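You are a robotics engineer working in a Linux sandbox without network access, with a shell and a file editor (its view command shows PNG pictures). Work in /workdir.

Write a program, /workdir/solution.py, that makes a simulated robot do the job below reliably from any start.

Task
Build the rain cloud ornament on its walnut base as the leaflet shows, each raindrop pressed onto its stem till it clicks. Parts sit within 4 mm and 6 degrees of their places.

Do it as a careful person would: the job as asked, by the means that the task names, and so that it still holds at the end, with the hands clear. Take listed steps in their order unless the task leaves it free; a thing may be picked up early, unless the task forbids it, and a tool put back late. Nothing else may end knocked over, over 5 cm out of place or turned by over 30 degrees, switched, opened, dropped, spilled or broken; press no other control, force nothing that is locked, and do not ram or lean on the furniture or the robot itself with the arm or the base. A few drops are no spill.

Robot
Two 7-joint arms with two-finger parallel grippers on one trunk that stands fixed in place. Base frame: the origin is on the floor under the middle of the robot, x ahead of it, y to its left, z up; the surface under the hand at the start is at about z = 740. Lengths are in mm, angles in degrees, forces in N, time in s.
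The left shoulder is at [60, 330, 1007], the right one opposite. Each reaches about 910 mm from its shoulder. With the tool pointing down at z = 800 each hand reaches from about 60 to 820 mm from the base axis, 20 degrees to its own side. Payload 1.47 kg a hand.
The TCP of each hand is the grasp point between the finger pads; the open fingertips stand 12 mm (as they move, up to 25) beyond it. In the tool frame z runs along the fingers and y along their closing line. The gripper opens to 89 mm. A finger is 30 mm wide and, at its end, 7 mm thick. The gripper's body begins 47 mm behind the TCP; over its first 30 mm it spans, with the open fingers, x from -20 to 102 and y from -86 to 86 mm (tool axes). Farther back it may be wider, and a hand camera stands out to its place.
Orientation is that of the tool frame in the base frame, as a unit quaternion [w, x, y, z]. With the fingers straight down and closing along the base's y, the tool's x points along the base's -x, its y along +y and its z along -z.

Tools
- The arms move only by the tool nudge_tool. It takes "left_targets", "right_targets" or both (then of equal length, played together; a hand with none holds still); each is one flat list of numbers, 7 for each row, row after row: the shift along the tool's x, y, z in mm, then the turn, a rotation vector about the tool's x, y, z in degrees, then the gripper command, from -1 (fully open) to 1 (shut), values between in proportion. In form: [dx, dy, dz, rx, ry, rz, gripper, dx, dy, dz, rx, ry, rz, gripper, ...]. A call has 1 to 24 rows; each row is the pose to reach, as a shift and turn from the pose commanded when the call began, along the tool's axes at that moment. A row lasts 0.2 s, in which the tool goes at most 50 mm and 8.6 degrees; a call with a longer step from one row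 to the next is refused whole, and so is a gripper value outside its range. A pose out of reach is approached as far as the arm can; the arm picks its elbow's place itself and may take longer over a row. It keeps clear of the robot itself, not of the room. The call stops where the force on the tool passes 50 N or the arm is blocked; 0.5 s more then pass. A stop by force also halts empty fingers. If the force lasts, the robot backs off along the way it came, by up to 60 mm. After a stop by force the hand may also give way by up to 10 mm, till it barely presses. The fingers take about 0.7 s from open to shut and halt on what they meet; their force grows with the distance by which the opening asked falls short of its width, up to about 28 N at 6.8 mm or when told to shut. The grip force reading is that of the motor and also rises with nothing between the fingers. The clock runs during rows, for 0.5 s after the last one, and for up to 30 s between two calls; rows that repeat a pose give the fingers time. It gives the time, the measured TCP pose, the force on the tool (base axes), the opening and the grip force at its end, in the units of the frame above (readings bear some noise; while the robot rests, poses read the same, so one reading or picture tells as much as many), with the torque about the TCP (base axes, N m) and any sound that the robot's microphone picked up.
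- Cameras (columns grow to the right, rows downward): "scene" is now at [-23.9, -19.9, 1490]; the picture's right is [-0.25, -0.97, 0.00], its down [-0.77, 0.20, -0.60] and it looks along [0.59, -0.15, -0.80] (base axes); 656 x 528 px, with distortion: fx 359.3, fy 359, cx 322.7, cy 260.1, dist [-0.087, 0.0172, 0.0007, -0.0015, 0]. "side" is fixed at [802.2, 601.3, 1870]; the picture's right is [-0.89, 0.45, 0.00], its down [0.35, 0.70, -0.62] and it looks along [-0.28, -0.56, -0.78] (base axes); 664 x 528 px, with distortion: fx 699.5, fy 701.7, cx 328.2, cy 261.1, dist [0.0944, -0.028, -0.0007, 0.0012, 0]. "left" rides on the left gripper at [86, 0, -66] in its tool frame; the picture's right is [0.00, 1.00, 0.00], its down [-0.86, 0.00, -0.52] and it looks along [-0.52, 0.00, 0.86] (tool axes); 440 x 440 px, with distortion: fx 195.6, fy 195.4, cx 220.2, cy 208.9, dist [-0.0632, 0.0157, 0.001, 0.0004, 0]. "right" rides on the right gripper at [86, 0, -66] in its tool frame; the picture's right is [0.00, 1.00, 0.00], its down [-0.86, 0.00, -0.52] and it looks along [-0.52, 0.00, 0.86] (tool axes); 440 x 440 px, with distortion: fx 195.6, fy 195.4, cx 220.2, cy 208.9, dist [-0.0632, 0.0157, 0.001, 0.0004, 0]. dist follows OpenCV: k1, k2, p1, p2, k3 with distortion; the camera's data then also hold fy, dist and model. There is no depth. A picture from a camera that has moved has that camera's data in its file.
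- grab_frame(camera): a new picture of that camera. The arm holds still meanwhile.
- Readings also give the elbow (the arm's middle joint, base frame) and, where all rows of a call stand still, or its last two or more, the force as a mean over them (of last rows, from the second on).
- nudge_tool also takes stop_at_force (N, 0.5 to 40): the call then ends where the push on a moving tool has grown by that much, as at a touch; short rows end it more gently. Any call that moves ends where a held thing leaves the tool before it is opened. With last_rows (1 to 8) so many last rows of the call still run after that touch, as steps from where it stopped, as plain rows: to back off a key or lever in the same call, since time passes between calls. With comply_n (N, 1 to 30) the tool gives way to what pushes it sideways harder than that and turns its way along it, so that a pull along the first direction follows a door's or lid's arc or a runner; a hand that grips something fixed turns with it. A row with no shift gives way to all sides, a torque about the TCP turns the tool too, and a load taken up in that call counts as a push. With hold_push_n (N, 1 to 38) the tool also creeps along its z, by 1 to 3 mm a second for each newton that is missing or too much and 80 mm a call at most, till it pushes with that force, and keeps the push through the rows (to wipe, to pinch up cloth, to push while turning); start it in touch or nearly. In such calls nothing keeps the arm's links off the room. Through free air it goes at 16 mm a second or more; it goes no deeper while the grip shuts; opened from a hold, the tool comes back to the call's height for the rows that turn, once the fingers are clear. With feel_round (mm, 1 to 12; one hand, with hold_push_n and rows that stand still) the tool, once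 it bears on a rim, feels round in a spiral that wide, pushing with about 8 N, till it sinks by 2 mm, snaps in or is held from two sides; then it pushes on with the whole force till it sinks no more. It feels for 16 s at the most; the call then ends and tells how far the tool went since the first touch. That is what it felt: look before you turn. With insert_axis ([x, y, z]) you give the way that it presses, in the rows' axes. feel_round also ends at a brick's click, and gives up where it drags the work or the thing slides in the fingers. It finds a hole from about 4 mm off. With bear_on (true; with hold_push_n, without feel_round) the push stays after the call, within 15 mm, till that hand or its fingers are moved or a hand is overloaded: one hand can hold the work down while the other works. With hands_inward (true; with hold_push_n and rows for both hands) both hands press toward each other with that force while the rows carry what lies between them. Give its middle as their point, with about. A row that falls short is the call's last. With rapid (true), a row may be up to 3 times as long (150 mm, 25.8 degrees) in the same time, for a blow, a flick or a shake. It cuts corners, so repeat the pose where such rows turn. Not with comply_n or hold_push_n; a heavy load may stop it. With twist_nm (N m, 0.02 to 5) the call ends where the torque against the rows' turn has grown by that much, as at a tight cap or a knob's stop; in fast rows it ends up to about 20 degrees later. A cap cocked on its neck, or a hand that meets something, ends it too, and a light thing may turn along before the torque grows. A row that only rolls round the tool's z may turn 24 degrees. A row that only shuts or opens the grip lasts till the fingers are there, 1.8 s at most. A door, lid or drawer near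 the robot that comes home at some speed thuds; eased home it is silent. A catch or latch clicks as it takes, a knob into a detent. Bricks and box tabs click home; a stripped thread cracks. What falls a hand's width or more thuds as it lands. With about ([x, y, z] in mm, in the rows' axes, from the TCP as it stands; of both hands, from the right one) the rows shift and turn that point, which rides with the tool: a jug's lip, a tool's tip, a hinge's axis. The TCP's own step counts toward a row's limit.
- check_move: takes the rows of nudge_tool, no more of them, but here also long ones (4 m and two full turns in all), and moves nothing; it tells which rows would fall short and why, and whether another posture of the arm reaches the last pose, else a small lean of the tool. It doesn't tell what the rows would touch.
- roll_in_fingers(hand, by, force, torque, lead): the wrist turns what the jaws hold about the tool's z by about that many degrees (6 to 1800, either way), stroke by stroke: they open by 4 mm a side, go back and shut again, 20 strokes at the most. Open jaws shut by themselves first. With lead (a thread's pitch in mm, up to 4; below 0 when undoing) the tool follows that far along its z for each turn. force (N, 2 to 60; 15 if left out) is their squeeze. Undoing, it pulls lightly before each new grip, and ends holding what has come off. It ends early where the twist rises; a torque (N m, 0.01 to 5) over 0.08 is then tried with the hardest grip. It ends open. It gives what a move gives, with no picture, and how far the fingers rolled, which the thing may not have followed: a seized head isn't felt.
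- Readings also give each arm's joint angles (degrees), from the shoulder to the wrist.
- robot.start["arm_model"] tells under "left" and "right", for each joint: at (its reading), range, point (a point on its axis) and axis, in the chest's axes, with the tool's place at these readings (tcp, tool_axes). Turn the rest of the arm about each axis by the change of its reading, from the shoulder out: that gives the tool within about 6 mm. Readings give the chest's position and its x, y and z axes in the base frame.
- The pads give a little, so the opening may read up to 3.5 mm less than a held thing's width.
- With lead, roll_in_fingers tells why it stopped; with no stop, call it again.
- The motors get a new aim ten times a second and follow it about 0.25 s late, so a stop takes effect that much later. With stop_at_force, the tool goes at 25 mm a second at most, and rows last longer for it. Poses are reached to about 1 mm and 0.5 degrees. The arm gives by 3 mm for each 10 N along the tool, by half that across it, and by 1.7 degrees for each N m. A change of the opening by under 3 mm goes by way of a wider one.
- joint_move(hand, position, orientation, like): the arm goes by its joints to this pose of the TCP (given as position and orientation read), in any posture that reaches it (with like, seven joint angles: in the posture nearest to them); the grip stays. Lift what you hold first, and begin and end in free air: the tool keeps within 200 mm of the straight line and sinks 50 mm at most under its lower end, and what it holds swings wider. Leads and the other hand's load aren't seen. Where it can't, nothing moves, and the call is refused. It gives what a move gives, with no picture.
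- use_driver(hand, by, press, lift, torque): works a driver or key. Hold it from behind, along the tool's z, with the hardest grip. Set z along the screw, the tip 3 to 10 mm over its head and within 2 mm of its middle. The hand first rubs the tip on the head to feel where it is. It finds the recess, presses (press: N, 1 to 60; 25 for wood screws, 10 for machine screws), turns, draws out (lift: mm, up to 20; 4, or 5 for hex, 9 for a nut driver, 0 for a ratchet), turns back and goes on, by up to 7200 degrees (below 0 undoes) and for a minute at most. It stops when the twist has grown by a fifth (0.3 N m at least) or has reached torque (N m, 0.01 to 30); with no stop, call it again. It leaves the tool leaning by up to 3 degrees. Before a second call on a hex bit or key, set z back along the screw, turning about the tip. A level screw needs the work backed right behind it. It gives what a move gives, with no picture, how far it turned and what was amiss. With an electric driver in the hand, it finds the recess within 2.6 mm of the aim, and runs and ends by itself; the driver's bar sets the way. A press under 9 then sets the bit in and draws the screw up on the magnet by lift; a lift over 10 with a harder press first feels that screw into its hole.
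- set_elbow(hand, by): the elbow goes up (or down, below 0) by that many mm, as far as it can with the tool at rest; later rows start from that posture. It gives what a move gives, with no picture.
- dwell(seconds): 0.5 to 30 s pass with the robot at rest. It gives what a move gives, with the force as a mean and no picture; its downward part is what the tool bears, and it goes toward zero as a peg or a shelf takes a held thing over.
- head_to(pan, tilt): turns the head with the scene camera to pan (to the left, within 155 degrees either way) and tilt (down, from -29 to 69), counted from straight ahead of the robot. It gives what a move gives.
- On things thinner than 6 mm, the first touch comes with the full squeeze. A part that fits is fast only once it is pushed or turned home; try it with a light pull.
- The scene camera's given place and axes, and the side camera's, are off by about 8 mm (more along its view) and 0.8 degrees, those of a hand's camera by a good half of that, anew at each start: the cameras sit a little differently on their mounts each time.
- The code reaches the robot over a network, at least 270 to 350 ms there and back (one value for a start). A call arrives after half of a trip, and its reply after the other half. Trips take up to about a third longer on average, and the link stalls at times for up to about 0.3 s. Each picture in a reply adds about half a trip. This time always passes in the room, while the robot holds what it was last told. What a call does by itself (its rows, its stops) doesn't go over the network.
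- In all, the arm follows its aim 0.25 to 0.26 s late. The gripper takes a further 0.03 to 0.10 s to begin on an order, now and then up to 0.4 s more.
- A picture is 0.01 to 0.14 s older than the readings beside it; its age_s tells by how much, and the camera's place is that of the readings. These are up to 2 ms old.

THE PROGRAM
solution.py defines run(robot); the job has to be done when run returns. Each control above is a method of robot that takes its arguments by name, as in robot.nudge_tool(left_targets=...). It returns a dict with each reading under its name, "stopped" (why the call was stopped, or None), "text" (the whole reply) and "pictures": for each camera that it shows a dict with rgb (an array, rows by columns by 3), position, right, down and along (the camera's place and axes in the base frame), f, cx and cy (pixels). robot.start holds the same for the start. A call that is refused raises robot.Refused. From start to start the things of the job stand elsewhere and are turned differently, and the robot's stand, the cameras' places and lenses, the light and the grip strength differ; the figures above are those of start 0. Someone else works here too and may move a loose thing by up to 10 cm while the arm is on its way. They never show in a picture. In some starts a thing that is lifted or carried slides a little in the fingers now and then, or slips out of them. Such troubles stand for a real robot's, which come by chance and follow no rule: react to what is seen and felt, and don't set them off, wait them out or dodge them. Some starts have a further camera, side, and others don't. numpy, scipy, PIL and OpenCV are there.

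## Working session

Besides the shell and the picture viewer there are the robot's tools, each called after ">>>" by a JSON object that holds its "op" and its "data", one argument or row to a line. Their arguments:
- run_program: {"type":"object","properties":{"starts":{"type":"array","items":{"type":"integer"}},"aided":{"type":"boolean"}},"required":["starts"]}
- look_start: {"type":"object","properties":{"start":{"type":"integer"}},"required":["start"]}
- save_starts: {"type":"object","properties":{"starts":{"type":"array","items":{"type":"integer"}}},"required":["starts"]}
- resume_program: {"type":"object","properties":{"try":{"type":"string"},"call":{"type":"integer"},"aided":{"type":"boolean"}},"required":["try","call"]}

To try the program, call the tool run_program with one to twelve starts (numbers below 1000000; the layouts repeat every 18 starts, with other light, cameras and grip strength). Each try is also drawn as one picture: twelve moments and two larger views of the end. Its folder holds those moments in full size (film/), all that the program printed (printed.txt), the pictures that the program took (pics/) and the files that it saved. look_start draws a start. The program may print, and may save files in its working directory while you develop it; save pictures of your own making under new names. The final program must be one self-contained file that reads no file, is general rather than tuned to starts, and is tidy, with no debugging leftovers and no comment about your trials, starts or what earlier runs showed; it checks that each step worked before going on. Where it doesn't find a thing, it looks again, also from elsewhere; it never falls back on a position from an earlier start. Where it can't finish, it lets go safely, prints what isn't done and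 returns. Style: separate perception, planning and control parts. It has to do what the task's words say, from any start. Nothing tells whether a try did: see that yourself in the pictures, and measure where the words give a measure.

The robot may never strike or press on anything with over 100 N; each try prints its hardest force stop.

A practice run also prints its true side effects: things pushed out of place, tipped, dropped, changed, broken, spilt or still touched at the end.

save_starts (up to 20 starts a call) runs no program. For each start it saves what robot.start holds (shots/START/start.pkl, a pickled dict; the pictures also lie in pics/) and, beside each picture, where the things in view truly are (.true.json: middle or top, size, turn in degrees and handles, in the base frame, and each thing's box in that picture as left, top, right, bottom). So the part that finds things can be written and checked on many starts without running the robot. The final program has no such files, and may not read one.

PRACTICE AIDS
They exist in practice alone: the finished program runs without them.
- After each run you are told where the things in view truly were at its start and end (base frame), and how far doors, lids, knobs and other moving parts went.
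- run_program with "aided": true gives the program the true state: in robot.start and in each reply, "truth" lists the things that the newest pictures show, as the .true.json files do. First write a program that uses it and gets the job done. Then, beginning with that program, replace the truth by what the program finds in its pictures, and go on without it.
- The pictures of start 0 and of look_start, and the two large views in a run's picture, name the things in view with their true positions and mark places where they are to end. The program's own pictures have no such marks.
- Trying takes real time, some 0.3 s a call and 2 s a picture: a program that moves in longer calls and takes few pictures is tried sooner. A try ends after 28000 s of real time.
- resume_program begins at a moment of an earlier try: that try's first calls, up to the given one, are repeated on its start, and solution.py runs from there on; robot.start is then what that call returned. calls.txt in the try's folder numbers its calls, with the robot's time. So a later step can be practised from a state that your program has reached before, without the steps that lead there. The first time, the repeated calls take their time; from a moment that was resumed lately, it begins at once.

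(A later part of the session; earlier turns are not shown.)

```bash
cd /workdir && cat src/p0_kit.py src/p3_act.py
```

```text
"""Builds the rain cloud ornament on its walnut base.

Parts of this file: geometry and the kit's shapes, perception, planning,
control, and the job that ties them together. Lengths are in mm, angles in
degrees, poses are 4 x 4 matrices in the robot's base frame.
"""
import collections
import functools
import itertools

import cv2
import numpy as np
from scipy import ndimage
from scipy.spatial import cKDTree
from scipy.spatial.transform import Rotation

# =============================================================================
# Geometry
# =============================================================================

UP = np.array([0.0, 0.0, 1.0])


def unit(v):
    return v / (np.linalg.norm(v, axis=-1, keepdims=True) + 1e-12)


def wrap(angle):
    return (angle + 180.0) % 360.0 - 180.0


def heading(v):
    return np.degrees(np.arctan2(v[..., 1], v[..., 0]))


def motion(six):
    """Pose(s) from a shift and a rotation vector."""
    six = np.asarray(six, float)
    pose = np.zeros(six.shape[:-1] + (4, 4))
    pose[..., :3, :3] = Rotation.from_rotvec(six[..., 3:], degrees=True).as_matrix()
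    pose[..., :3, 3] = six[..., :3]
    pose[..., 3, 3] = 1.0
    return pose


def difference(a, b):
    """Shift and rotation vector that lead from pose a to pose b, in a's axes."""
    step = np.linalg.inv(a) @ b
    turn = Rotation.from_matrix(step[..., :3, :3]).as_rotvec(degrees=True)
    return np.concatenate([step[..., :3, 3], turn], -1)


def frame(x=0.0, y=0.0, z=0.0, yaw=0.0):
    return motion([x, y, z, 0, 0, yaw])


def pitch(angle):
    return motion([0, 0, 0, 0, angle, 0])


def roll(angle):
    return motion([0, 0, 0, angle, 0, 0])


def shifted(pose, by):
    moved = np.array(pose)
    moved[..., :3, 3] += by
    return moved


def raised(pose, by):
    return shifted(pose, by * UP)


def carry(pose, points):
    """Points given in a pose's frame (or in each of many), in the outer frame."""
    points = np.asarray(points, float)
    if points.ndim == 1:
        return pose[..., :3, :3] @ points + pose[..., :3, 3]
    return points @ np.swapaxes(pose[..., :3, :3], -1, -2) + pose[..., None, :3, 3]


def local(pose, points):
    return (points - pose[:3, 3]) @ pose[:3, :3]


def lattice(*axes):
    return np.stack(np.meshgrid(*axes, indexing="ij"), -1).reshape(-1, len(axes)).astype(float)


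def box(centre, half, radius=0.0):
    """A box with rounded edges: its core's centre and half size, and the rounding."""
    return np.array(centre, float), np.array(half, float), float(radius)


# =============================================================================
# The kit. A shape's origin is the middle of its foot; z is up, x its length.
# =============================================================================

def along_polygon(corners, step):
    """Evenly spread points on a closed polygon, and its direction at each."""
    closed = np.vstack([corners, corners[:1]])
    sides = np.diff(closed, axis=0)
    ends = np.r_[0, np.cumsum(np.linalg.norm(sides, axis=1))]
    count = max(8, int(ends[-1] / step))
    at = (np.arange(count) + 0.5) * ends[-1] / count
    side = np.searchsorted(ends, at) - 1
    direction = unit(sides[side])
    return closed[side] + direction * (at - ends[side])[:, None], direction


class Shape:
    """What all shapes derive from their corners and their inside."""

    def core(self):
        """Points well inside the shape."""
        low, high = self.corners.min(0), self.corners.max(0)
        points = lattice(*(np.linspace(a, b, int(np.clip((b - a) / 5, 3, 14)))[1:-1] for a, b in zip(low, high)))
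        return points[self.contains(points)]

    def resting(self, turn):
        """The pose in which the shape, so turned, rests on a level with its middle over the origin."""
        corners = carry(turn, self.corners)
        middle = (corners.min(0) + corners.max(0)) / 2
        return shifted(turn, [-middle[0], -middle[1], -corners[:, 2].min()])


class Slab(Shape):
    """An outline (counter-clockwise, in x and y of `stance`) with a thickness."""

    round = False

    def __init__(self, outline, thickness, stance, boxes, step, openings=()):
        self.outline = np.array(outline, float)
        self.half = thickness / 2
        self.stance = stance
        self.boxes = boxes
        self.openings = [along_polygon(rim, 2.0) for rim in openings]
        self.rim = along_polygon(self.outline, step)
        self.across = np.linspace(-0.7, 0.7, int(np.clip(thickness / step * 1.5, 1, 8))) * self.half
        self.corners = carry(stance, [[*p, w] for p in self.outline for w in (-self.half, self.half)])
        self.skin = np.vstack([self.corners, carry(stance, np.c_[self.rim[0], 0 * self.rim[0][:, 0]])])
        self.low = self.outline.min(0) - 1
        self.raster = np.zeros(np.int32(2 * (self.outline.max(0) + 2 - self.low))[::-1], np.uint8)
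        cv2.fillPoly(self.raster, [np.int32(np.round(2 * (self.outline - self.low)))], 1)

    def contains(self, points):
        p = local(self.stance, points)
        cell = np.clip(np.round(2 * (p[..., :2] - self.low)).astype(int), 0, np.array(self.raster.shape[::-1]) - 1)
        return (self.raster[cell[..., 1], cell[..., 0]] > 0) & (abs(p[..., 2]) < self.half)

    def contour(self, eye):
        """Points and tangents of the edges that show from the eye."""
        seen = local(self.stance, eye)
        finest = 0.02 * np.linalg.norm(seen)
        points, tangents = [], []
        flat, direction = self.rim
        for side in (-1, 1):
            rim = np.c_[flat, np.full(len(flat), side * self.half)]
            sight = unit(seen - rim)
            wall = sight[:, 0] * direction[:, 1] - sight[:, 1] * direction[:, 0]
            face = side * sight[:, 2]
            crease = (wall * 2 * self.half > finest) & (face * 50 > finest)
            shown = ((wall > 0) != (face > 0)) | crease
            points.append(rim[shown])
            tangents.append(np.c_[direction, np.zeros(len(flat))][shown])
        after = unit(np.roll(self.outline, -1, 0) - self.outline)
        before = np.roll(after, 1, 0)
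        sight = unit(seen[:2] - self.outline)
        facing = [sight[:, 0] * d[:, 1] - sight[:, 1] * d[:, 0] for d in (before, after)]
        sharp = ((before * after).sum(1) < 0.8) & (np.minimum(*facing) > 0.3)
        for corner in self.outline[(facing[0] * facing[1] < 0) | sharp]:
            points.append(lattice([corner[0]], [corner[1]], self.across))
            tangents.append(np.tile(UP, (len(self.across), 1)))
        points = np.vstack([carry(self.stance, np.vstack(points))] + [p for p, _ in self.openings])
        tangents = np.vstack([np.vstack(tangents) @ self.stance[:3, :3].T] + [t for _, t in self.openings])
        rays = points[:, None] + unit(eye - points)[:, None] * np.geomspace(4, 200, 24)[:, None]
        shown = ~self.contains(rays).any(1)
        return points[shown], tangents[shown]


class Lathe(Shape):
    """A convex body of revolution about z, from its profile of (radius, height)."""

    round = True

    def __init__(self, profile, boxes):
        self.profile = np.array(profile, float)
        self.boxes = boxes
        a = np.linspace(0, 2 * np.pi, 48, endpoint=False)
        self.corners = np.vstack([np.c_[r * np.cos(a), r * np.sin(a), z + 0 * a] for r, z in profile])
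        self.skin = self.corners[::4]

    def contains(self, points):
        radius = np.interp(points[..., 2], self.profile[:, 1], self.profile[:, 0], 0, 0)
        return np.hypot(points[..., 0], points[..., 1]) < radius

    def contour(self, eye):
        """Points and tangents of the silhouette, evenly spread as the eye sees it."""
        sight = unit(self.corners - eye)
        ahead = unit(sight.mean(0))
        plane = np.linalg.svd(ahead[None])[2][1:]
        flat = 200 * sight @ plane.T / (sight @ ahead)[:, None]
        hull = cv2.convexHull(np.float32(flat), returnPoints=False).ravel()
        hull = np.r_[hull, hull[0]]
        ends = np.r_[0, np.cumsum(np.linalg.norm(np.diff(flat[hull], axis=0), axis=1) + 1e-9)]
        at = (np.arange(120) + 0.5) * ends[-1] / 120
        side = np.searchsorted(ends, at) - 1
        edge = np.diff(self.corners[hull], axis=0)[side]
        share = (at - ends[side]) / np.diff(ends)[side]
        return self.corners[hull][side] + edge * share[:, None], unit(edge)


def block(length, width, height, holes=()):
    a = np.linspace(0, 2 * np.pi, 48, endpoint=False)
    rims = [np.c_[x + r * np.cos(a), y + r * np.sin(a), height + 0 * a] for x, y, r in holes]
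    outline = np.array([[1, 1], [-1, 1], [-1, -1], [1, -1]]) * [length / 2, width / 2]
    solid = box([0, 0, height / 2], [length / 2, width / 2, height / 2])
    return Slab(outline, height, frame(z=height / 2), [solid], 5.0, rims)


def rod(radius, length):
    profile = [(radius - 1, 0), (radius, 1), (radius, length - 1), (radius - 1, length)]
    return Lathe(profile, [box([0, 0, length / 2], [0, 0, length / 2 - radius + 1], radius)])


def puffs(discs):
    """Upper outline of a row of overlapping discs (x, z, radius), from right to left."""
    outline = []
    for i, (x, z, r) in enumerate(discs):
        a = np.radians(np.arange(-90 if i == 0 else 0, 271 if i == len(discs) - 1 else 181, 3.0))
        ring = np.c_[x + r * np.cos(a), z + r * np.sin(a)]
        outer = np.all([np.hypot(*(ring - [u, v]).T) > s - 1e-6 for u, v, s in discs], 0)
        outline += list(ring[outer & (ring[:, 1] > -0.1)])
    return outline


def slot_rim(x):
    return np.array([[u, side * 5.4, 54 + np.sqrt(36 ** 2 - (abs(u) - 62) ** 2)]
                     for side in (-1, 1) for u in x + side * np.linspace(-8.4, 8.4, 9)])


def sun_rays():
    a = np.radians(-54 + 18 * np.arange(17))
    r = np.where(np.arange(17) % 2, 22.0, 30.0)
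    return list(np.c_[r * np.cos(a), 58 + r * np.sin(a)])


TABLE_Z, TABLE_X = 740.0, (185.0, 965.0)
BASE_HEIGHT, HOLE_DEPTH = 26.0, 18.0
RACK_HEIGHT, RACK_FLOOR = 30.0, 5.0
HOLDER_HEIGHT, HOLDER_FLOOR = 22.0, 6.0
SLOT_X, SLOT_FLOOR, SLOT_RIM = 60.0, 66.0, 90.0
LEAFLET_LEAN = roll(-30)
BASE_HOLES = {"short stem": (-72, 0, 72), "long stem": (-36, 36), "post": (-110, 110)}
CONTENTS = {"rack": [("short stem", (x, -22, RACK_FLOOR)) for x in (-40, 0, 40)]
            + [("long stem", (x, 22, RACK_FLOOR)) for x in (-20, 20)]
            + [("post", (x, 22, RACK_FLOOR)) for x in (-60, 60)],
            "holder": [("gray cloud", (-45, 0, HOLDER_FLOOR)), ("sun", (45, 0, HOLDER_FLOOR))]}
LOOSE_PARTS = {"white cloud": 1, "raindrop": 5}
LENGTH = {"short stem": 60.0, "long stem": 100.0, "post": 175.0, "raindrop": 35.0,
          "white cloud": 106.0, "gray cloud": 66.0, "sun": 88.0}
SEAT_DEPTH = {"short stem": HOLE_DEPTH, "long stem": HOLE_DEPTH, "post": HOLE_DEPTH, "raindrop": 9.0,
              "white cloud": 20.0, "gray cloud": SLOT_RIM - SLOT_FLOOR, "sun": SLOT_RIM - SLOT_FLOOR}

SHAPES = {
    "base": block(280, 96, BASE_HEIGHT, [(x, 0, 5.15 if kind == "post" else 4.15)
                                         for kind, xs in BASE_HOLES.items() for x in xs]),
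    "rack": block(156, 80, RACK_HEIGHT),
    "holder": block(140, 44, HOLDER_HEIGHT),
    "leaflet": Slab([[214, 0], [214, 306], [-214, 306], [-214, 0]], 2, roll(90),
                    [box([0, 8, 153], [217, 10, 156]), box([0, 70, 60], [217, 70, 60])], 10.0),
    "short stem": rod(4, LENGTH["short stem"]),
    "long stem": rod(4, LENGTH["long stem"]),
    "post": rod(5, LENGTH["post"]),
    "raindrop": Lathe([(7.4, 0), (10.2, 3), (11.5, 6), (12, 9.5), (11.5, 13), (10.1, 17), (6.3, 25), (0.4, 35)],
                      [box([0, 0, 10], [0, 0, 0], 12), box([0, 0, 21], [0, 0, 0], 8.5),
                       box([0, 0, 31], [0, 0, 0], 4)]),
    "white cloud": Slab(puffs([(108, 28, 30), (62, 54, 36), (0, 62, 44), (-62, 54, 36), (-108, 28, 30)]),
                        24, roll(90),
                        [box([0, 0, 29], [128, 2, 19], 10), box([0, 0, 45], [82, 2, 35], 10),
                         box([0, 0, 53], [20, 2, 43], 10)],
                        5.0, [slot_rim(-SLOT_X), slot_rim(SLOT_X)]),
    "gray cloud": Slab([[-8, 30], [-8, 0], [8, 0], [8, 30]] + puffs([(18, 43, 13), (0, 50, 16), (-18, 43, 13)]),
                       10, roll(90),
                       [box([0, 0, 43], [26, 0, 8], 5), box([0, 0, 33], [3, 0, 28], 5)], 2.0),
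    "sun": Slab([[-8, 36.7], [-8, 0], [8, 0], [8, 36.7]] + sun_rays(), 10, roll(90),
                [box([0, 0, 58], [23, 0, 18], 5), box([0, 0, 44], [3, 0, 39], 5)], 2.0),
}


class Thing:
    """Something in the room: its kind, its pose, and what it stands in, if anything."""

    def __init__(self, kind, pose, support=None):
        self.kind = kind
        self.shape = SHAPES[kind]
        self.support = support
        self.pose = pose

    @property
    def pose(self):
        return self.support.pose @ self.offset if self.support else self.offset

    @pose.setter
    def pose(self, pose):
        self.offset = np.linalg.inv(self.support.pose) @ pose if self.support else pose

    @property
    def middle(self):
        corners = self.shape.corners
        return carry(self.pose, (corners.min(0) + corners.max(0)) / 2)

    @property
    def upright(self):
        return self.pose[2, 2] > 0.95

    @property
    def lying_rod(self):
        return self.kind in BASE_HOLES and not self.upright

    def put(self, pose, support=None):
        self.support = support
        self.pose = pose

    def distance(self, points):
        """How far points are from the thing's rough outer form; below zero inside."""
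        points = local(self.pose, points)
        gaps = []
        for centre, half, radius in self.shape.boxes:
            d = abs(points - centre) - half
            outside = np.maximum(d, 0)
            gaps.append(np.sqrt(np.einsum("...i,...i", outside, outside)) + np.minimum(d.max(-1), 0) - radius)
        return np.min(gaps, 0)


# The gripper, in the tool frame.
FULL_OPENING = 89.0
CAMERA_ON_TOOL = frame(86.4, 0, -66.3) @ pitch(-31.13) @ frame(yaw=90)


def finger_tip(opening):
    """How far the fingertips stand beyond the TCP; they swing on 55 mm links."""
    return np.sqrt(55.0 ** 2 - (opening / 2 - 9.0) ** 2) - 30.0


# =============================================================================
# Control
# =============================================================================

class Slipped(Setback):
    """The part has left the fingers."""


class Arm:
    """One arm, with its gripper and its camera."""

    def __init__(self, robot, side, room):
        self.robot = robot
        self.side = side
        self.reading = robot.start
        chest = frame(*robot.start["chest position"])
        chest[:3, :3] = np.array(robot.start["chest axes"]).T
        self.kinematics = Kinematics(robot.start["arm_model"][side], chest)
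        self.planner = Planner(self.kinematics, room)
        self.mount = Mount()
        self.offsets = collections.deque(maxlen=10)
        self.commanded = self._read_pose()
        self.grip_command = -1.0
        self.load = None
        self.sounds = ""
        outward = np.sign(self.kinematics.shoulder[1])
        self.rest_pose = shifted(tool_pose(60 * outward), [220, 680 * outward, TABLE_Z + 380])

    def read(self, name):
        return self.reading[f"{self.side}_{name}"]

    @property
    def opening(self):
        return self.read("gripper_width")

    @property
    def empty(self):
        """Whether nothing keeps the fingers from the opening that was asked for."""
        return self.opening < (1 - self.grip_command) / 2 * FULL_OPENING + 0.55

    @property
    def pose(self):
        """Where the tool is. It comes to rest up to a few mm from its aim, to any side."""
        return self._as_pictured(self._read_pose())

    @property
    def aim(self):
        return self._as_pictured(self.commanded)

    def _as_pictured(self, pose):
        """A pose in the measure of the readings, in that of the camera's pictures."""
        return frame(*pose[:3, 3]) @ motion(np.mean(self.offsets or [np.zeros(6)], 0)) @ shifted(pose, -pose[:3, 3])

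    def _read_pose(self):
        pose = frame(*self.read("position"))
        pose[:3, :3] = Rotation.from_quat(np.roll(self.read("orientation"), -1)).as_matrix()
        return pose

    @property
    def twist(self):
        return -self.kinematics.sense * self.read("joint angles")[6]

    @property
    def askew(self):
        """How far the shoulder's joints have drifted from the elbow-up posture."""
        return abs(self.kinematics.solve(self.aim[None])[0][0] - self.read("joint angles"))[:3].max()

    def look(self):
        picture = self.robot.grab_frame(camera=self.side)["pictures"][self.side]
        view = View(picture, self.mount, self.opening)
        pose = self._read_pose()
        self.offsets.append((difference(pose, view.tool).reshape(2, 3) @ pose[:3, :3].T).ravel())
        return view

    def wait(self, seconds):
        self.reading = self.robot.dwell(seconds=seconds)
        self._heed()

    def _heed(self):
        self.sounds += str(self.reading.get("heard") or "")
        left = "left the tool" in (self.reading["stopped"] or "")
        if self.load and (left or self.empty or self.opening < min(self.load.width, 24) - 4.5):
            raise Slipped(f"the {self.load.part.kind} slipped out of the fingers")

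    # ---- Moves through free air ---------------------------------------------

    def follow(self, poses, opening=None, force=0):
        """Takes the tool through poses, one for each row; tells whether it went all the way.

        The opening changes halfway. A row with a force is slow, and ends the move on meeting that force.
        """
        grips = np.full(len(poses), self.grip_command)
        if opening is not None:
            grips[len(poses) // 2:] = self.grip_command = max(1 - 2 * opening / FULL_OPENING, -1.0)
        forces = np.broadcast_to(force, len(poses))
        legs = np.split(np.arange(len(poses)), np.flatnonzero(np.diff(forces)) + 1)
        calls = [leg[first:first + 22] for leg in legs for first in range(0, len(leg), 22)]
        return all(self._nudge(np.array(poses)[rows], grips[rows], forces[rows[0]]) for rows in calls)

    def _nudge(self, poses, grips, force):
        options = {"stop_at_force": float(force)} if force else {}
        rows = difference(self.aim, poses)
        self.reading = self.robot.nudge_tool(**{f"{self.side}_targets": np.c_[rows, grips].ravel().tolist()}, **options)
        stopped, way = self.reading["stopped"], rows[-1]
        gone = difference(self.commanded, self._read_pose())
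        if stopped:
            way = way * (gone[:3] @ way[:3]) / (way[:3] @ way[:3] + 1e-9) if "row's line" in stopped else gone
        astray = np.linalg.norm(difference(motion(way), motion(gone))) > 7 + 0.015 * np.linalg.norm(way[:3])
        self.commanded = self.commanded @ motion(gone if astray else way)
        self.commanded = self.commanded @ motion(0.08 * difference(self.commanded, self._read_pose()))
        self._heed()
        return not (stopped or astray)

    def move(self, goal, step=42.0, force=0):
        return self.follow(glide(self.aim, goal, step=step), force=force)

    def travel(self, goal, opening=None):
        """Goes to a pose by a free way; an empty hand sets its opening halfway."""
        if self.askew > (70 if self.load else 35):
            aloft = self.planner.aloft(self.aim)
            self._take_route(aloft)
            if self.above(aloft) > -80:
                self.unwind(aloft)
        if not self._take_route(goal, opening):
            raise Setback(f"the {self.side} arm fell short: {self.reading['stopped'] or 'out of reach'}")

    def _take_route(self, goal, opening=None):
        way, gaps = self.planner.route(self.aim, self.twist, goal, (self.opening, opening or self.opening), self.load)
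        return self.follow(way, opening, np.where(gaps < TIGHT, 8, 0))

    def unwind(self, goal):
        """Goes by the joints to a pose in free air, arriving with the elbow up."""
        angles = self.kinematics.solve(goal[None])[0][0]
        orientation = np.roll(Rotation.from_matrix(goal[:3, :3]).as_quat(), 1)
        self.reading = self.robot.joint_move(hand=self.side, position=goal[:3, 3].tolist(),
                                             orientation=orientation.tolist(), like=angles.tolist())
        self.commanded = self._read_pose() if self.reading["stopped"] else goal
        self._heed()

    def look_at(self, point, yaw, distance=300.0):
        """A list with a view of the point from about that heading; empty if there is no way to get one."""
        pose = self.planner.viewpoint(point, yaw, distance, self.opening if self.load else FULL_OPENING, self.load)
        if pose is None:
            return []
        self.travel(pose, None if self.load else FULL_OPENING)
        return [self.look()]

    def rest(self):
        if np.linalg.norm(difference(self.pose, self.rest_pose)) > 20:
            self.travel(self.rest_pose)

    # ---- Moves near things --------------------------------------------------

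    def open(self, opening):
        self.load = None
        self.follow([self.aim], opening)

    def shut(self, opening=0.0):
        self.follow([self.aim] * 3, opening)
        if opening:
            self.wait(1.0)

    def feel_to(self, goal, force):
        """Goes slowly toward a pose till it meets that force; tells whether it met it."""
        return not self.move(goal, step=1.4, force=force)

    def holds(self, part, grasp):
        """Whether the shut fingers stand as far apart as the part would keep them."""
        narrowest = GRIPS[part.kind][0][0] if part.shape.round else grasp.width
        return not self.empty and narrowest - 3 < self.opening < grasp.width + 3

    def above(self, pose):
        return self.pose[2, 3] - pose[2, 3]

    def rise(self, by, step=20.0):
        return self.move(raised(self.aim, by), step=step)
```

```bash
cd /workdir && cat src/p1_see.py
```

```text
# =============================================================================
# Perception
# =============================================================================

class Mount:
    """How a camera really sits, as a motion away from its stated pose."""

    def __init__(self):
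        self.error = np.zeros(6)


class View:
    """A picture with its camera."""

    def __init__(self, picture, mount, opening=None):
        self.rgb = np.float32(picture["rgb"])
        self.mount = mount
        axes = np.array([picture["right"], picture["down"], picture["along"]], float).T
        self.stated = frame(*picture["position"])
        self.stated[:3, :3] = Rotation.from_matrix(axes).as_matrix()
        self.focal = np.array([picture["f"], picture.get("fy", picture["f"])], float)
        self.centre = np.array([picture["cx"], picture["cy"]], float)
        self.dist = np.r_[np.ravel(picture.get("dist", [])), np.zeros(5)][:5]
        self.clear = np.zeros(self.rgb.shape[:2], np.uint8)
        self.clear[3:-3, 3:-3] = 1
        if opening is not None:
            self._mask_gripper(opening)
        self._inks, self._fields = {}, {}

    @property
    def pose(self):
        return self.stated @ motion(self.mount.error)

    @property
    def eye(self):
        return self.pose[:3, 3]

    @property
    def tool(self):
        return self.stated @ np.linalg.inv(CAMERA_ON_TOOL)

    def project(self, points):
        p = local(self.pose, points)
        depth = np.maximum(p[..., 2], 0.3 * np.hypot(p[..., 0], p[..., 1]) + 1e-6)
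        x, y = p[..., 0] / depth, p[..., 1] / depth
        k1, k2, p1, p2, k3 = self.dist
        r = x * x + y * y
        gain = 1 + r * (k1 + r * (k2 + r * k3))
        bent = [x * gain + 2 * p1 * x * y + p2 * (r + 2 * x * x), y * gain + p1 * (r + 2 * y * y) + 2 * p2 * x * y]
        return np.stack(bent, -1) * self.focal + self.centre

    def shows(self, points, hiders=()):
        """Which points are in the picture, and not behind the gripper or a hider."""
        shown = sample(self.clear, self.project(points), cv2.INTER_NEAREST) > 0
        eye = self.eye
        for thing in hiders:
            start = local(thing.pose, points)
            ray = local(thing.pose, eye) - start + 1e-9
            for centre, half, radius in thing.shape.boxes:
                a = (centre - half - radius - start) / ray
                b = (centre + half + radius - start) / ray
                enter, leave = np.minimum(a, b).max(-1), np.maximum(a, b).min(-1)
                shown &= ~((enter < leave) & (leave > 0.002) & (enter < 1))
        return shown

    def _mask_gripper(self, opening):
        tip, gap = finger_tip(opening), opening / 2
        solids = [lattice([-28, 28], np.linspace(-55, 55, 9), [-45, -75])]
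        for side in (-1, 1):
            solids.append(lattice([-17, 17], side * (gap + np.array([-0.8, 14])), [tip + 1, tip - 45]))
            solids.append(np.vstack([lattice([-17, 17], side * (gap + np.array([1, 22])), [tip - 36, -47]),
                                     lattice([-10, 10], [side * (gap + 58)], [tip - 62, -75])]))
        for solid in solids:
            self._blank(self.clear, carry(self.tool, solid))

    def _blank(self, mask, points):
        pixels = np.clip(self.project(points), -2000, 2000)
        cv2.fillConvexPoly(mask, cv2.convexHull(np.int32(np.round(pixels))), 0)

    def without(self, things):
        """Mask of the pixels that show neither the gripper nor one of the things."""
        mask = np.ones_like(self.clear)
        for thing in things:
            points = carry(thing.pose, thing.shape.skin)
            ahead = unit(local(self.pose, points))[:, 2] > 0.35
            if ahead.sum() > 2:
                self._blank(mask, points[ahead])
        return cv2.erode(mask, np.ones((7, 7))) & self.clear

    def colours(self):
        """Log ratios to the table's own colour: brightness, red to green, blue to green."""
        logs = np.log(cv2.GaussianBlur(self.rgb, (0, 0), 0.7) + 4)
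        channels = np.dstack([logs[..., 1], logs[..., 0] - logs[..., 1], logs[..., 2] - logs[..., 1]])
        table = lattice(np.arange(220, 900, 12), np.arange(-800, 400, 12), [TABLE_Z])
        table = table[self.shows(table)]
        seen = sample(channels, self.project(table)) if len(table) > 50 else channels[self.clear > 0]
        plain = seen[np.hypot(seen[:, 1], seen[:, 2] - 0.05) < 0.25]
        return channels - np.median(plain if len(plain) > 20 else seen, 0)

    def ink(self, kind):
        """For each pixel, how much it has that kind of thing's colour (0 to 1)."""
        if kind not in self._inks:
            margins = COLOUR_RULES[kind](*np.moveaxis(self.colours, -1, 0))
            self._inks[kind] = np.float32(np.clip(0.5 + np.min(margins, 0) / 0.1, 0, 1))
        return self._inks[kind]

    def edge_field(self, blur):
        """Per pixel, the edge's doubled direction, as a vector that is longer for a clearer edge."""
        if blur not in self._fields:
            dy, dx = np.gradient(cv2.GaussianBlur(self.rgb, (0, 0), blur), axis=(0, 1))
            field = np.dstack([(dx * dx - dy * dy).sum(2), 2 * (dx * dy).sum(2)])
            size = np.sqrt(np.linalg.norm(field, axis=2, keepdims=True) + 1e-6)
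            self._fields[blur] = np.float32(field / size / (size + 8 / blur) * self.clear[..., None])
        return self._fields[blur]


def pale_wood(light, red, blue):
    return light + 0.6, red - 0.08, -blue - 0.22, -blue - 1.35 * red, 0.6 + blue


def dull_gray(light, red, blue):
    """Without colour of its own, but brighter or darker than what lies around it."""
    around = cv2.medianBlur(np.uint8(np.clip(128 + 80 * light, 0, 255)), 61) / 80 - 1.6
    contrast = cv2.morphologyEx(np.float32(abs(light - around)), cv2.MORPH_CLOSE, np.ones((3, 3)))
    return contrast - 0.13, 0.17 - abs(red), 0.22 - abs(blue)


def polished_steel(light, red, blue):
    """A narrow gleam without colour of its own."""
    gleam = cv2.morphologyEx(np.float32(light), cv2.MORPH_TOPHAT, cv2.getStructuringElement(cv2.MORPH_ELLIPSE, (9, 9)))
    return cv2.dilate(gleam, np.ones((3, 3))) - 0.15, 0.2 - abs(red), 0.25 - abs(blue)


COLOUR_RULES = {
    "base": lambda light, red, blue: (0.25 - light, red - 0.12, -blue - 0.02, blue + 1.3 * red),
    "rack": pale_wood,
    "holder": pale_wood,
    "leaflet": lambda light, red, blue: (light - 0.2, 0.22 - abs(red), 0.28 - abs(blue)),
    "white cloud": lambda light, red, blue: (0.5 * (light - 0.33), 0.13 - abs(red), 0.16 - abs(blue)),
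    "gray cloud": dull_gray,
    "short stem": polished_steel,
    "long stem": polished_steel,
    "raindrop": lambda light, red, blue: (blue - 0.25, -red - 0.15),
    "post": lambda light, red, blue: (red - 0.05, -blue - 0.45),
    "sun": lambda light, red, blue: (red - 0.05, -blue - 0.6, -blue - 3.3 * red),
    "plate": lambda light, red, blue: (-blue - 0.35, -blue - 1.5 * red),
    "coloured": lambda light, red, blue: (np.hypot(red, blue) - 0.17, light + 2),
}


def sample(image, pixels, method=cv2.INTER_LINEAR):
    """The image's values at any array of (column, row) places; zero outside."""
    flat = np.float32(np.clip(pixels, -9, 9999)).reshape(-1, 2)
    padded = np.zeros((-(-max(len(flat), 1) // 1024), 1024, 2), np.float32)
    padded.reshape(-1, 2)[:len(flat)] = flat
    values = cv2.remap(image, padded, None, method).reshape((-1,) + image.shape[2:])
    return values[:len(flat)].reshape(pixels.shape[:-1] + image.shape[2:])


# ---- Fitting a shape's edges to pictures ------------------------------------

ON_TABLE = (30, 30, 0, 0, 0, 10)
FIXED = (0, 0, 0, 0, 0, 0)
WIDE_SEARCH = (14, 10, 6, 3, 2, 1.3, 1.3)
EDGE_CONTRAST = 7.0


def visible_edges(thing, pose, view, hiders=()):
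    """The edge points that the view shows of a thing at a pose, with their pixels and normals."""
    points, tangents = thing.shape.contour(local(pose, view.eye))
    shown = view.shows(carry(pose, points), [t for t in hiders if t is not thing])
    points, tangents = points[shown], tangents[shown]
    pixels = view.project(carry(pose, points))
    ahead = unit(view.project(carry(pose, points + 0.1 * tangents)) - pixels)
    return points, pixels, np.c_[ahead[:, 1], -ahead[:, 0]]


def find_edges(view, pixels, normals, reach):
    """Offset along each normal to the picture's edge there, and whether there is one."""
    steps = np.arange(-reach - 1.5, reach + 1.51, 0.25)
    places = pixels[:, None] + normals[:, None] * steps[:, None]
    sideways = normals[:, None, ::-1] * [0.7, -0.7]
    profile = sum(sample(view.rgb, places + k * sideways, cv2.INTER_CUBIC) for k in (-1, 0, 1)) / 3
    contrast = np.linalg.norm(profile[:, 6:] - profile[:, :-6], axis=2)
    steps = steps[3:-3]
    peak = np.zeros_like(contrast, bool)
    peak[:, 1:-1] = (contrast[:, 1:-1] >= contrast[:, 2:]) & (contrast[:, 1:-1] > contrast[:, :-2])
    merit = peak * np.sqrt(contrast) * np.exp(-0.5 * (steps / reach) ** 2) * (abs(steps) <= reach)
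    best = merit.argmax(1)
    height = contrast[np.arange(len(best)), best]
    weight = np.clip(contrast - 0.6 * height[:, None], 0, None) * (abs(steps - steps[best][:, None]) < 1.1)
    offset = (weight * steps).sum(1) / (weight.sum(1) + 1e-9)
    return offset, (merit.max(1) > 0) & (height > EDGE_CONTRAST)


def common_shift(view, pixels, normals, reach):
    """The shift that lays a whole outline best on the picture's edges."""
    shifts = lattice(*[np.arange(-reach, reach + 1)] * 2)
    seen = sample(view.edge_field(1.2), pixels + shifts[:, None])
    score = np.einsum("spk,pk->s", seen, doubled(normals))
    return shifts[np.argmax((score + 1) * (1 - 0.15 * (shifts ** 2).sum(1) / reach ** 2))]


def doubled(normals):
    return np.float32(np.c_[normals[:, 0] ** 2 - normals[:, 1] ** 2, 2 * normals[:, 0] * normals[:, 1]])


def agreement(group, views, hiders=()):
    """The share of the things' visible edge points that lie on an edge of the pictures."""
    hits = count = 0
    for thing, view in itertools.product(group, views):
        _, pixels, normals = visible_edges(thing, thing.pose, view, hiders)
        offset, found = find_edges(view, pixels, normals, 2.5)
        hits += np.sum(found & (abs(offset) < 0.9))
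        count += len(found)
    return hits / max(count, 25)


def fit(group, views, freedom, hiders=(), reaches=(3, 2, 1.3), pivot=None, mount=None):
    """Moves a thing, and a camera's mount if given, till the edges match the views.

    The group is that thing, then others that go with it. freedom is how far it
    may plausibly be off, along and about the axes of the pivot.
    """
    pivot = frame(*group[0].middle) if pivot is None else pivot
    free = np.flatnonzero(freedom)
    spread = np.r_[np.array(freedom, float)[free], [4, 4, 6, 0.6, 0.6, 0.6] if mount else []]
    state = np.r_[np.zeros(len(free)), mount.error if mount else []]
    offsets = np.linalg.inv(pivot) @ np.array([thing.pose for thing in group])

    def poses(values):
        if mount:
            mount.error = values[-6:]
        six = np.zeros(6)
        six[free] = values[:len(free)]
        return pivot @ motion(six) @ offsets

    def misses(values, matches):
        now = poses(values)
        return np.concatenate([((view.project(carry(now[i], points)) - pixels) * normals).sum(1)
                               for i, view, points, pixels, normals in matches])

    for span in reaches:
        matches, reach = [], min(span, 3)
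        for (i, pose), view in itertools.product(enumerate(poses(state)), views):
            points, pixels, normals = visible_edges(group[i], pose, view, hiders)
            if span > reach:
                pixels = pixels + common_shift(view, pixels, normals, span)
            offset, found = find_edges(view, pixels, normals, reach)
            matches.append((i, view, points[found], (pixels + normals * offset[:, None])[found], normals[found]))
        miss = misses(state, matches)
        slope = np.array([(misses(state + 0.01 * e, matches) - miss) / 0.01 for e in np.eye(len(state))]).T
        step = np.zeros(len(state))
        for scale in np.geomspace(reach, 0.2 * reach, 8):
            weight = 1 / (1 + ((miss + slope @ step) / scale) ** 2)
            step = -np.linalg.solve((slope.T * weight) @ slope + np.diag(spread ** -2.0),
                                    (slope.T * weight) @ miss + state / spread ** 2)
        state = state + step
        group[0].pose = poses(state)[0]


def edge_scores(thing, candidates, views, hiders=(), blur=1.0):
    """How well the thing's edges would meet the pictures' at each of some poses near its own."""
    total, count = np.zeros(len(candidates)), 0
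    for view in views:
        points, _, normals = visible_edges(thing, thing.pose, view, hiders)
        thin = slice(None, None, len(points) // 100 + 1)
        points, normals = points[thin], normals[thin]
        seen = sample(view.edge_field(blur), view.project(carry(candidates, points)))
        total += np.einsum("cpk,pk->c", seen, doubled(normals))
        count += len(points)
    return total / max(count, 25)


def gleam_scores(part, candidates, views, hiders=(), blur=1.0):
    """Like edge_scores, for a lying rod: its edges are faint, but a gleam runs along it from end to end."""
    length = LENGTH[part.kind]
    aside = 10 * part.pose[:3, :3].T @ unit(np.cross(part.pose[:3, 2], UP))
    spans = [(2, length / 3), (length / 3, 2 * length / 3), (2 * length / 3, length - 2), (-10, -3),
             (length + 3, length + 10), (0, length), (0, length)]
    strips = np.array([np.outer(np.linspace(*span, 8), UP) for span in spans])
    strips[-2:] += np.array([[aside], [-aside]])
    points = strips.reshape(-1, 3)
    total, count = 0, 0.5
    for view in views:
        shown = view.shows(carry(part.pose, points), [t for t in hiders if t is not part])
        seen = sample(cv2.GaussianBlur(view.ink(part.kind), (0, 0), blur), view.project(carry(candidates, points)))
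        total = total + (shown * seen).reshape(len(candidates), len(spans), -1).sum(2)
        count = count + shown.reshape(len(spans), -1).sum(1)
    along, beyond, beside = np.split(total / count, [3, 5], axis=1)
    return (along.mean(1) + along.min(1)) / 2 - 0.7 * beyond.max(1) - 0.5 * beside.mean(1)


def snap(thing, views, freedom, hiders=()):
    """Moves a roughly placed thing, by up to its freedom, to where it fits the views best."""
    scores = gleam_scores if thing.lying_rod else edge_scores
    moves = np.vstack([np.zeros(6), np.random.default_rng(0).uniform(-1, 1, (800, 6)) * freedom])
    for blur, share in ((2.0, 1.0), (2.0, 0.4), (1.0, 0.2), (1.0, 0.1)):
        pivot = frame(*thing.middle)
        candidates = pivot @ motion(moves * share) @ np.linalg.inv(pivot) @ thing.pose
        thing.pose = candidates[scores(thing, candidates, views, hiders, blur).argmax()]
    if not thing.lying_rod:
        fit([thing], views, freedom, hiders)


# ---- Finding things by their colour -----------------------------------------
< truncated lines 310-319 >
...ts = [(z, lattice(row, [z * 0.577]), lattice(ends, [z * 0.577])) for z in (60, 130)]
        return cuts + [(0, lattice(row, [6, 10]), lattice(row, [-12, -20]))]
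    corners = carry(stance, SHAPES[kind].corners)
    xs, ys = (np.arange(low - 18, high + 19, 2.0) for low, high in zip(corners.min(0)[:2], corners.max(0)))
    zs = np.arange(0.5, corners[:, 2].max(), 1.5)
    solid = SHAPES[kind].contains(local(stance, lattice(xs, ys, zs))).reshape(len(xs), len(ys), -1)
    gap, nearest = ndimage.distance_transform_edt(~solid.any(2), 2.0, return_indices=True)
    top = (solid * zs).max(2)[tuple(nearest)].ravel()
    places, gap = lattice(xs, ys), gap.ravel()
    levels = np.unique(np.round(np.quantile(top[gap == 0], [0.15, 0.5, 0.85]) / 4) * 4)
    if kind == "raindrop":
        return [(14, places[gap == 0], places[(gap > 5) & (gap < 18)])]
    cuts = [(z, places[(gap == 0) & (abs(top - z) < 7)], places[(gap > 5) & (gap < 18) & (abs(top - z) < 7)])
            for z in levels]
    return [cut for cut in cuts if len(cut[2])]


def spot(kind, views, level, known=(), stance=np.eye(4), count=1, area=True):
    """The likeliest rough poses of a thing that rests on a level, within an area, and isn't a known one."""
    cuts = sections(kind, stance)
    inks = [(view, view.ink(kind), view.without(known)) for view in views]
    maps = []
    for z, _, _ in cuts:
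        points = lattice(AREA_X, AREA_Y, [level + z])
        total, seen = np.zeros(len(points)), np.full(len(points), 0.1 * max(len(views), 1))
        for view, ink, mask in inks:
            pixels = view.project(points)
            shown = sample(mask, pixels, cv2.INTER_NEAREST)
            total += shown * sample(ink, pixels)
            seen += shown
        maps.append(np.float32(total / seen).reshape(len(AREA_X), len(AREA_Y)))
    best, best_yaw = np.full(maps[0].shape, -9.0), np.zeros(maps[0].shape)
    half = int(max(np.linalg.norm(around, axis=1).max() for _, _, around in cuts) / CELL) + 2
    yaws = (-140, -39) if kind == "leaflet" else (-180, 0) if stance[2, 2] > 0.95 else (-180, 180)
    for yaw in np.arange(*yaws, np.clip(150 / half, 4, 30)):
        score = 0
        for picture, (_, inside, around) in zip(maps, cuts):
            kernel = np.zeros((2 * half + 1, 2 * half + 1), np.float32)
            for places, sign in ((inside, 1), (around, -1)):
                cells = np.round(places @ frame(yaw=yaw)[:2, :2].T / CELL).astype(int) + half
                np.add.at(kernel, tuple(cells.T), sign / len(places) / len(cuts))
            score = score + cv2.filter2D(picture, -1, kernel, borderType=cv2.BORDER_CONSTANT)
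        best_yaw[score > best] = yaw
        best = np.maximum(best, score)
    found, best = [], np.where(area, best, -9.0)
    while len(found) < count and best.max() > (0.42 if kind == "raindrop" else 0.12):
        i, j = np.unravel_index(best.argmax(), best.shape)
        found.append(Thing(kind, frame(AREA_X[i], AREA_Y[j], level, best_yaw[i, j]) @ stance))
        cv2.circle(best, (int(j), int(i)), half if kind == "leaflet" else max(5, half // 3), -9.0, -1)
    return found


def colouring(thing, views, hiders=(), points=None, kind=None):
    """How much of the thing's own colour the views show where it should be (0 to 1)."""
    points = carry(thing.pose, thing.shape.core if points is None else points)
    others = [t for t in hiders if t is not thing]
    seen = [sample(view.ink(kind or thing.kind), view.project(points[view.shows(points, others)])) for view in views]
    return np.concatenate(seen).sum() / (sum(map(len, seen)) + 0.1 * len(points))


def plate_side(base, views, hiders=()):
    """On which long face the brass plate is: -1 or 1 along the base's y, or 0 if that doesn't show."""
    others = [t for t in hiders if t is not base]
    votes = []
    for side, view in itertools.product((-1, 1), views):
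        plate = lattice(np.linspace(-32, 32, 17), [side * 48.0], [10, 13, 16])
        facing = side * unit(local(base.pose, view.eye) - plate.mean(0))[1]
        if facing > 0.33 and view.shows(carry(base.pose, plate), others).mean() > 0.7:
            brass, walnut = (colouring(base, [view], others, plate, kind) for kind in ("plate", "base"))
            votes.append(side * (int(brass > 0.5) - int(walnut > 0.6 and brass < 0.15)))
    return np.sign(sum(votes)) if abs(sum(votes)) == np.abs(votes).sum() else 0


class Clutter:
    """Coloured things that are not of this kit: the ground they cover, and their bulk as carved out of many views."""

    CUBE, HEIGHT = 8.0, 210.0

    def __init__(self, views, things, table):
        xs, ys = np.arange(220, 960, self.CUBE), np.arange(-900, 800, self.CUBE)
        ground = lattice(xs, ys, [table + 5])
        looks = [(view, view.without(things), view.ink("coloured")) for view in views]
        seen = sum(sample(mask, view.project(ground), cv2.INTER_NEAREST) for view, mask, _ in looks)
        coloured = sum(sample(mask * ink, view.project(ground)) for view, mask, ink in looks)
        covered = (seen >= 2) & (coloured > 0.78 * seen) & (np.min([t.distance(ground) for t in things], 0) > 15)
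        ground = ground[ndimage.binary_opening(covered.reshape(len(xs), len(ys)), np.ones((2, 2))).ravel()]
        cubes = (ground[:, None] + np.outer(np.arange(0, self.HEIGHT, self.CUBE), UP)).reshape(-1, 3)
        for view, mask, ink in looks:
            empty = mask & (cv2.dilate(ink, np.ones((7, 7))) < 0.3)
            cubes = cubes[sample(empty, view.project(cubes), cv2.INTER_NEAREST) == 0]
        self.ground = cKDTree(np.vstack([ground[:, :2], [0, 0]]))
        self.bulk = cKDTree(np.vstack([ground, cubes, [0, 0, 0]]))
        self.top = table + self.HEIGHT

    def distance(self, points):
        return np.minimum(self.bulk.query(points, distance_upper_bound=120)[0], 120) - self.CUBE

    def headroom(self, points):
        """Like distance, but as if all were tall: thin tops hardly show."""
        beside = np.minimum(self.ground.query(points[..., :2], distance_upper_bound=120)[0], 120) - self.CUBE
        return np.maximum(beside, points[..., 2] - self.top)


# ---- The picture of the whole table -----------------------------------------

LEAST_COLOUR = {"white cloud": 0.15, "gray cloud": 0.15}
# Known things that need not be blanked out while looking for a kind, as it can't be taken for them.
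UNLIKE = {"raindrop": ("base", "rack", "holder", "white cloud", "short stem", "long stem", "post"),
          "post": ("base",), "sun": ("base", "rack", "holder"), "white cloud": ("base", "rack", "holder"),
          "gray cloud": ("base",), "short stem": ("base",), "long stem": ("base",)}


def stances(kind):
    """The ways in which a loose part comes to rest."""
    turns = {"raindrop": [frame(), pitch(106)], "white cloud": [frame(), roll(90)]}
    return [SHAPES[kind].resting(turn) for turn in turns.get(kind, [pitch(90) if SHAPES[kind].round else roll(90)])]


class Room:
    """What is known of the things on the table."""

    def __init__(self):
        self.table = TABLE_Z
        self.things = []
        self.clutter = None
        self.strays = []

    def of(self, *kinds):
        return [thing for thing in self.things if thing.kind in kinds]

    def lose(self, part, near):
        """Notes that a part has to be looked for, beginning near a point."""
        self.things = [thing for thing in self.things if thing is not part]
        self.strays.append((part.kind, near))

    def top(self):
        """The height of the highest part."""
        return max([carry(part.pose, part.shape.skin)[:, 2].max() for part in self.of(*LENGTH)], default=self.table)

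    def floors(self):
        """A map of how far above the table a part would rest; below zero where none is looked for."""
        ground = lattice(AREA_X, AREA_Y, [self.table + 10])
        heights = np.where((ground[:, 0] > TABLE_X[0] + 20) & (ground[:, 0] < TABLE_X[1] - 20), 0.0, -1.0)
        for thing in self.of("base", "leaflet", *CONTENTS):
            heights[thing.distance(ground) < 0] = -1 if thing.kind == "leaflet" else thing.shape.corners[:, 2].max()
        if self.clutter:
            heights[self.clutter.distance(ground) < 15] = -1
        return heights.reshape(len(AREA_X), len(AREA_Y))

    def belief(self, thing, views, trust=0.2):
        """How well the views bear out the thing's pose (0 to 1); trust is what edges count without the colour."""
        if thing.lying_rod:
            return gleam_scores(thing, thing.pose[None], views, self.things)[0]
        edges = agreement([thing], views, self.things)
        return edges * min(1.0, trust + colouring(thing, views, self.things) / LEAST_COLOUR.get(thing.kind, 0.5))

    def settle(self, thing, views, leaning=False):
        """Fits a roughly placed thing to the nearest views that show it; gives the belief in it."""
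        near = sorted((v for v in views if v.shows(carry(thing.pose, thing.shape.core), self.things).mean() > 0.3),
                      key=lambda view: np.linalg.norm(view.eye - thing.middle))[:5]
        if not near:
            return 0.0
        size = np.ptp(thing.shape.corners, axis=0).max()
        span, turn = 8 if size < 90 or thing.shape.round else 18, 25 if size < 90 else 8
        snap(thing, near, (span, span, 14 * leaning, 22 * leaning, 22 * leaning, turn), self.things)
        return self.belief(thing, near) * min(1.0, 0.6 + 0.2 * len(near))

    def candidates(self, kind, views, stance=np.eye(4), height=0.0, count=3):
        """Things of a kind that the views may show on the table, or at a height on a block, each with its belief."""
        known = [t for t in self.things if t.kind not in UNLIKE.get(kind, ())]
        floors = self.floors()
        found = spot(kind, views, self.table + height, known, stance, count, floors > 0 if height else floors == 0)
        for thing in found:
            cell = np.round((thing.middle[:2] - [AREA_X[0], AREA_Y[0]]) / CELL).astype(int)
            thing.pose = raised(thing.pose, floors[tuple(cell)] - height)
        return [(self.settle(thing, views), thing) for thing in found]

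    def likeliest(self, candidates, least, count):
        """The candidates with the most belief that don't clash with each other or with known things."""
        kept = []
        for belief, thing in sorted(candidates, key=lambda pair: -pair[0]):
            if belief > least and all(t.distance(thing.middle) > 1 for t in self.things + kept):
                kept.append(thing)
        return kept[:count]

    def discover(self, kind, views, count):
        """Adds up to so many standing parts of a kind that the views surely show."""
        self.things += self.likeliest(self.candidates(kind, views, count=count + 2), 0.6, count)

    def guesses(self, kind, views, count=2):
        """The likeliest new parts of a kind that the views show, however they may have come to rest."""
        rests = itertools.product(stances(kind), (0, BASE_HEIGHT))
        return self.likeliest([pair for rest in rests for pair in self.candidates(kind, views, *rest, 4)], 0.33, count)

    def confirm(self, guess, views):
        """Adds a guessed part if close views bear it out, resting or leaning on something; tells whether they do."""
        parts = [guess] + [part for part in self.guesses(guess.kind, views) if guess.distance(part.middle) < 50]
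        found = [(self.settle(part, views), part) for part in parts]
        if len(views) > 1:
            twins = [Thing(part.kind, frame(*part.middle[:2], self.table + 20, yaw) @ shifted(part.pose, -part.middle))
                     for part in parts for yaw in range(0, 360, 360 if part.shape.round else 60)]
            found += [(self.settle(twin, views, leaning=True) - 0.1, twin) for twin in twins]
        found = self.likeliest(found, 0.48 if guess.kind == "gray cloud" else 0.55, 1)
        self.things += found
        return bool(found)

    def discover_leaflets(self, overview, views):
        """Adds the leaflets whose whole outline the overview shows."""
        for leaflet in spot("leaflet", [overview] + views, self.table, stance=LEAFLET_LEAN, count=4):
            fit([leaflet], [overview], (30, 30, 5, 0.5, 0.5, 10), (), WIDE_SEARCH)
            if agreement([leaflet], [overview]) > 0.55:
                leaflet.pose = frame(*leaflet.pose[:2, 3], self.table, heading(leaflet.pose[:3, 0])) @ LEAFLET_LEAN
                self.things.append(leaflet)

    def discover_fixture(self, kind, views):
        """Adds the rack or the holder, known by the coloured parts in it; tells whether it showed."""
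        options = []
        for (belief, fixture), yaw in itertools.product(self.candidates(kind, views, count=4), (0, 180)):
            parts = [Thing(name, fixture.pose @ frame(yaw=yaw) @ frame(*place), fixture)
                     for name, place in CONTENTS[kind]]
            filled = np.mean([colouring(part, views, [fixture]) for part in parts if part.kind in ("post", "sun")])
            options.append((belief * filled, [fixture] + parts))
        belief, things = max(options, key=lambda pair: pair[0], default=(0, []))
        if belief > 0.4:
            self.things += things
        return belief > 0.4

    def track(self, thing, views):
        """Refines the pose of a thing that has hardly moved; tells whether the views show it there."""
        before = thing.pose
        freedom = (3, 3, 0, 0, 0, 0 if thing.shape.round and thing.upright else 2)
        best, pose = 0.45, before
        for reaches in ((1.5, 1.3), (3, 2, 1.3), (10, 6, 3, 2, 1.3)):
            thing.pose = before
            fit([thing], views, freedom, self.things, reaches)
            belief = self.belief(thing, views, trust=0.7)
            if belief > best + 0.05:
                best, pose = belief, thing.pose
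        thing.pose = pose
        return best > 0.5

    def verdict(self, part, view):
        """1 if the view shows the part in its place, -1 if it shows that place empty, else 0."""
        twin, others = Thing(part.kind, part.pose), [thing for thing in self.things if thing is not part]
        edge_on = not part.shape.round and abs(unit(view.eye - part.middle) @ part.pose[:3, 1]) < 0.25
        if edge_on or view.shows(carry(part.pose, part.shape.core), others).mean() < 0.4:
            return 0
        fit([twin], [view], (1.5, 1.5, 1, 0, 0, 0 if part.shape.round else 1), others)
        share = agreement([twin], [view], others)
        return int(share > 0.6) - int(share < 0.45)

    def relocate(self, base, views):
        """Finds the base again, with all that is on it, after it was shifted."""
        elsewhere = Room()
        elsewhere.table = self.table
        elsewhere.things = self.of("leaflet", "rack", "holder")
        for belief, found in elsewhere.candidates("base", views, count=1):
            if belief > 0.55:
                base.pose = found.pose @ frame(yaw=0 if found.pose[:3, 0] @ base.pose[:3, 0] > 0 else 180)
                return True
        return False
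```

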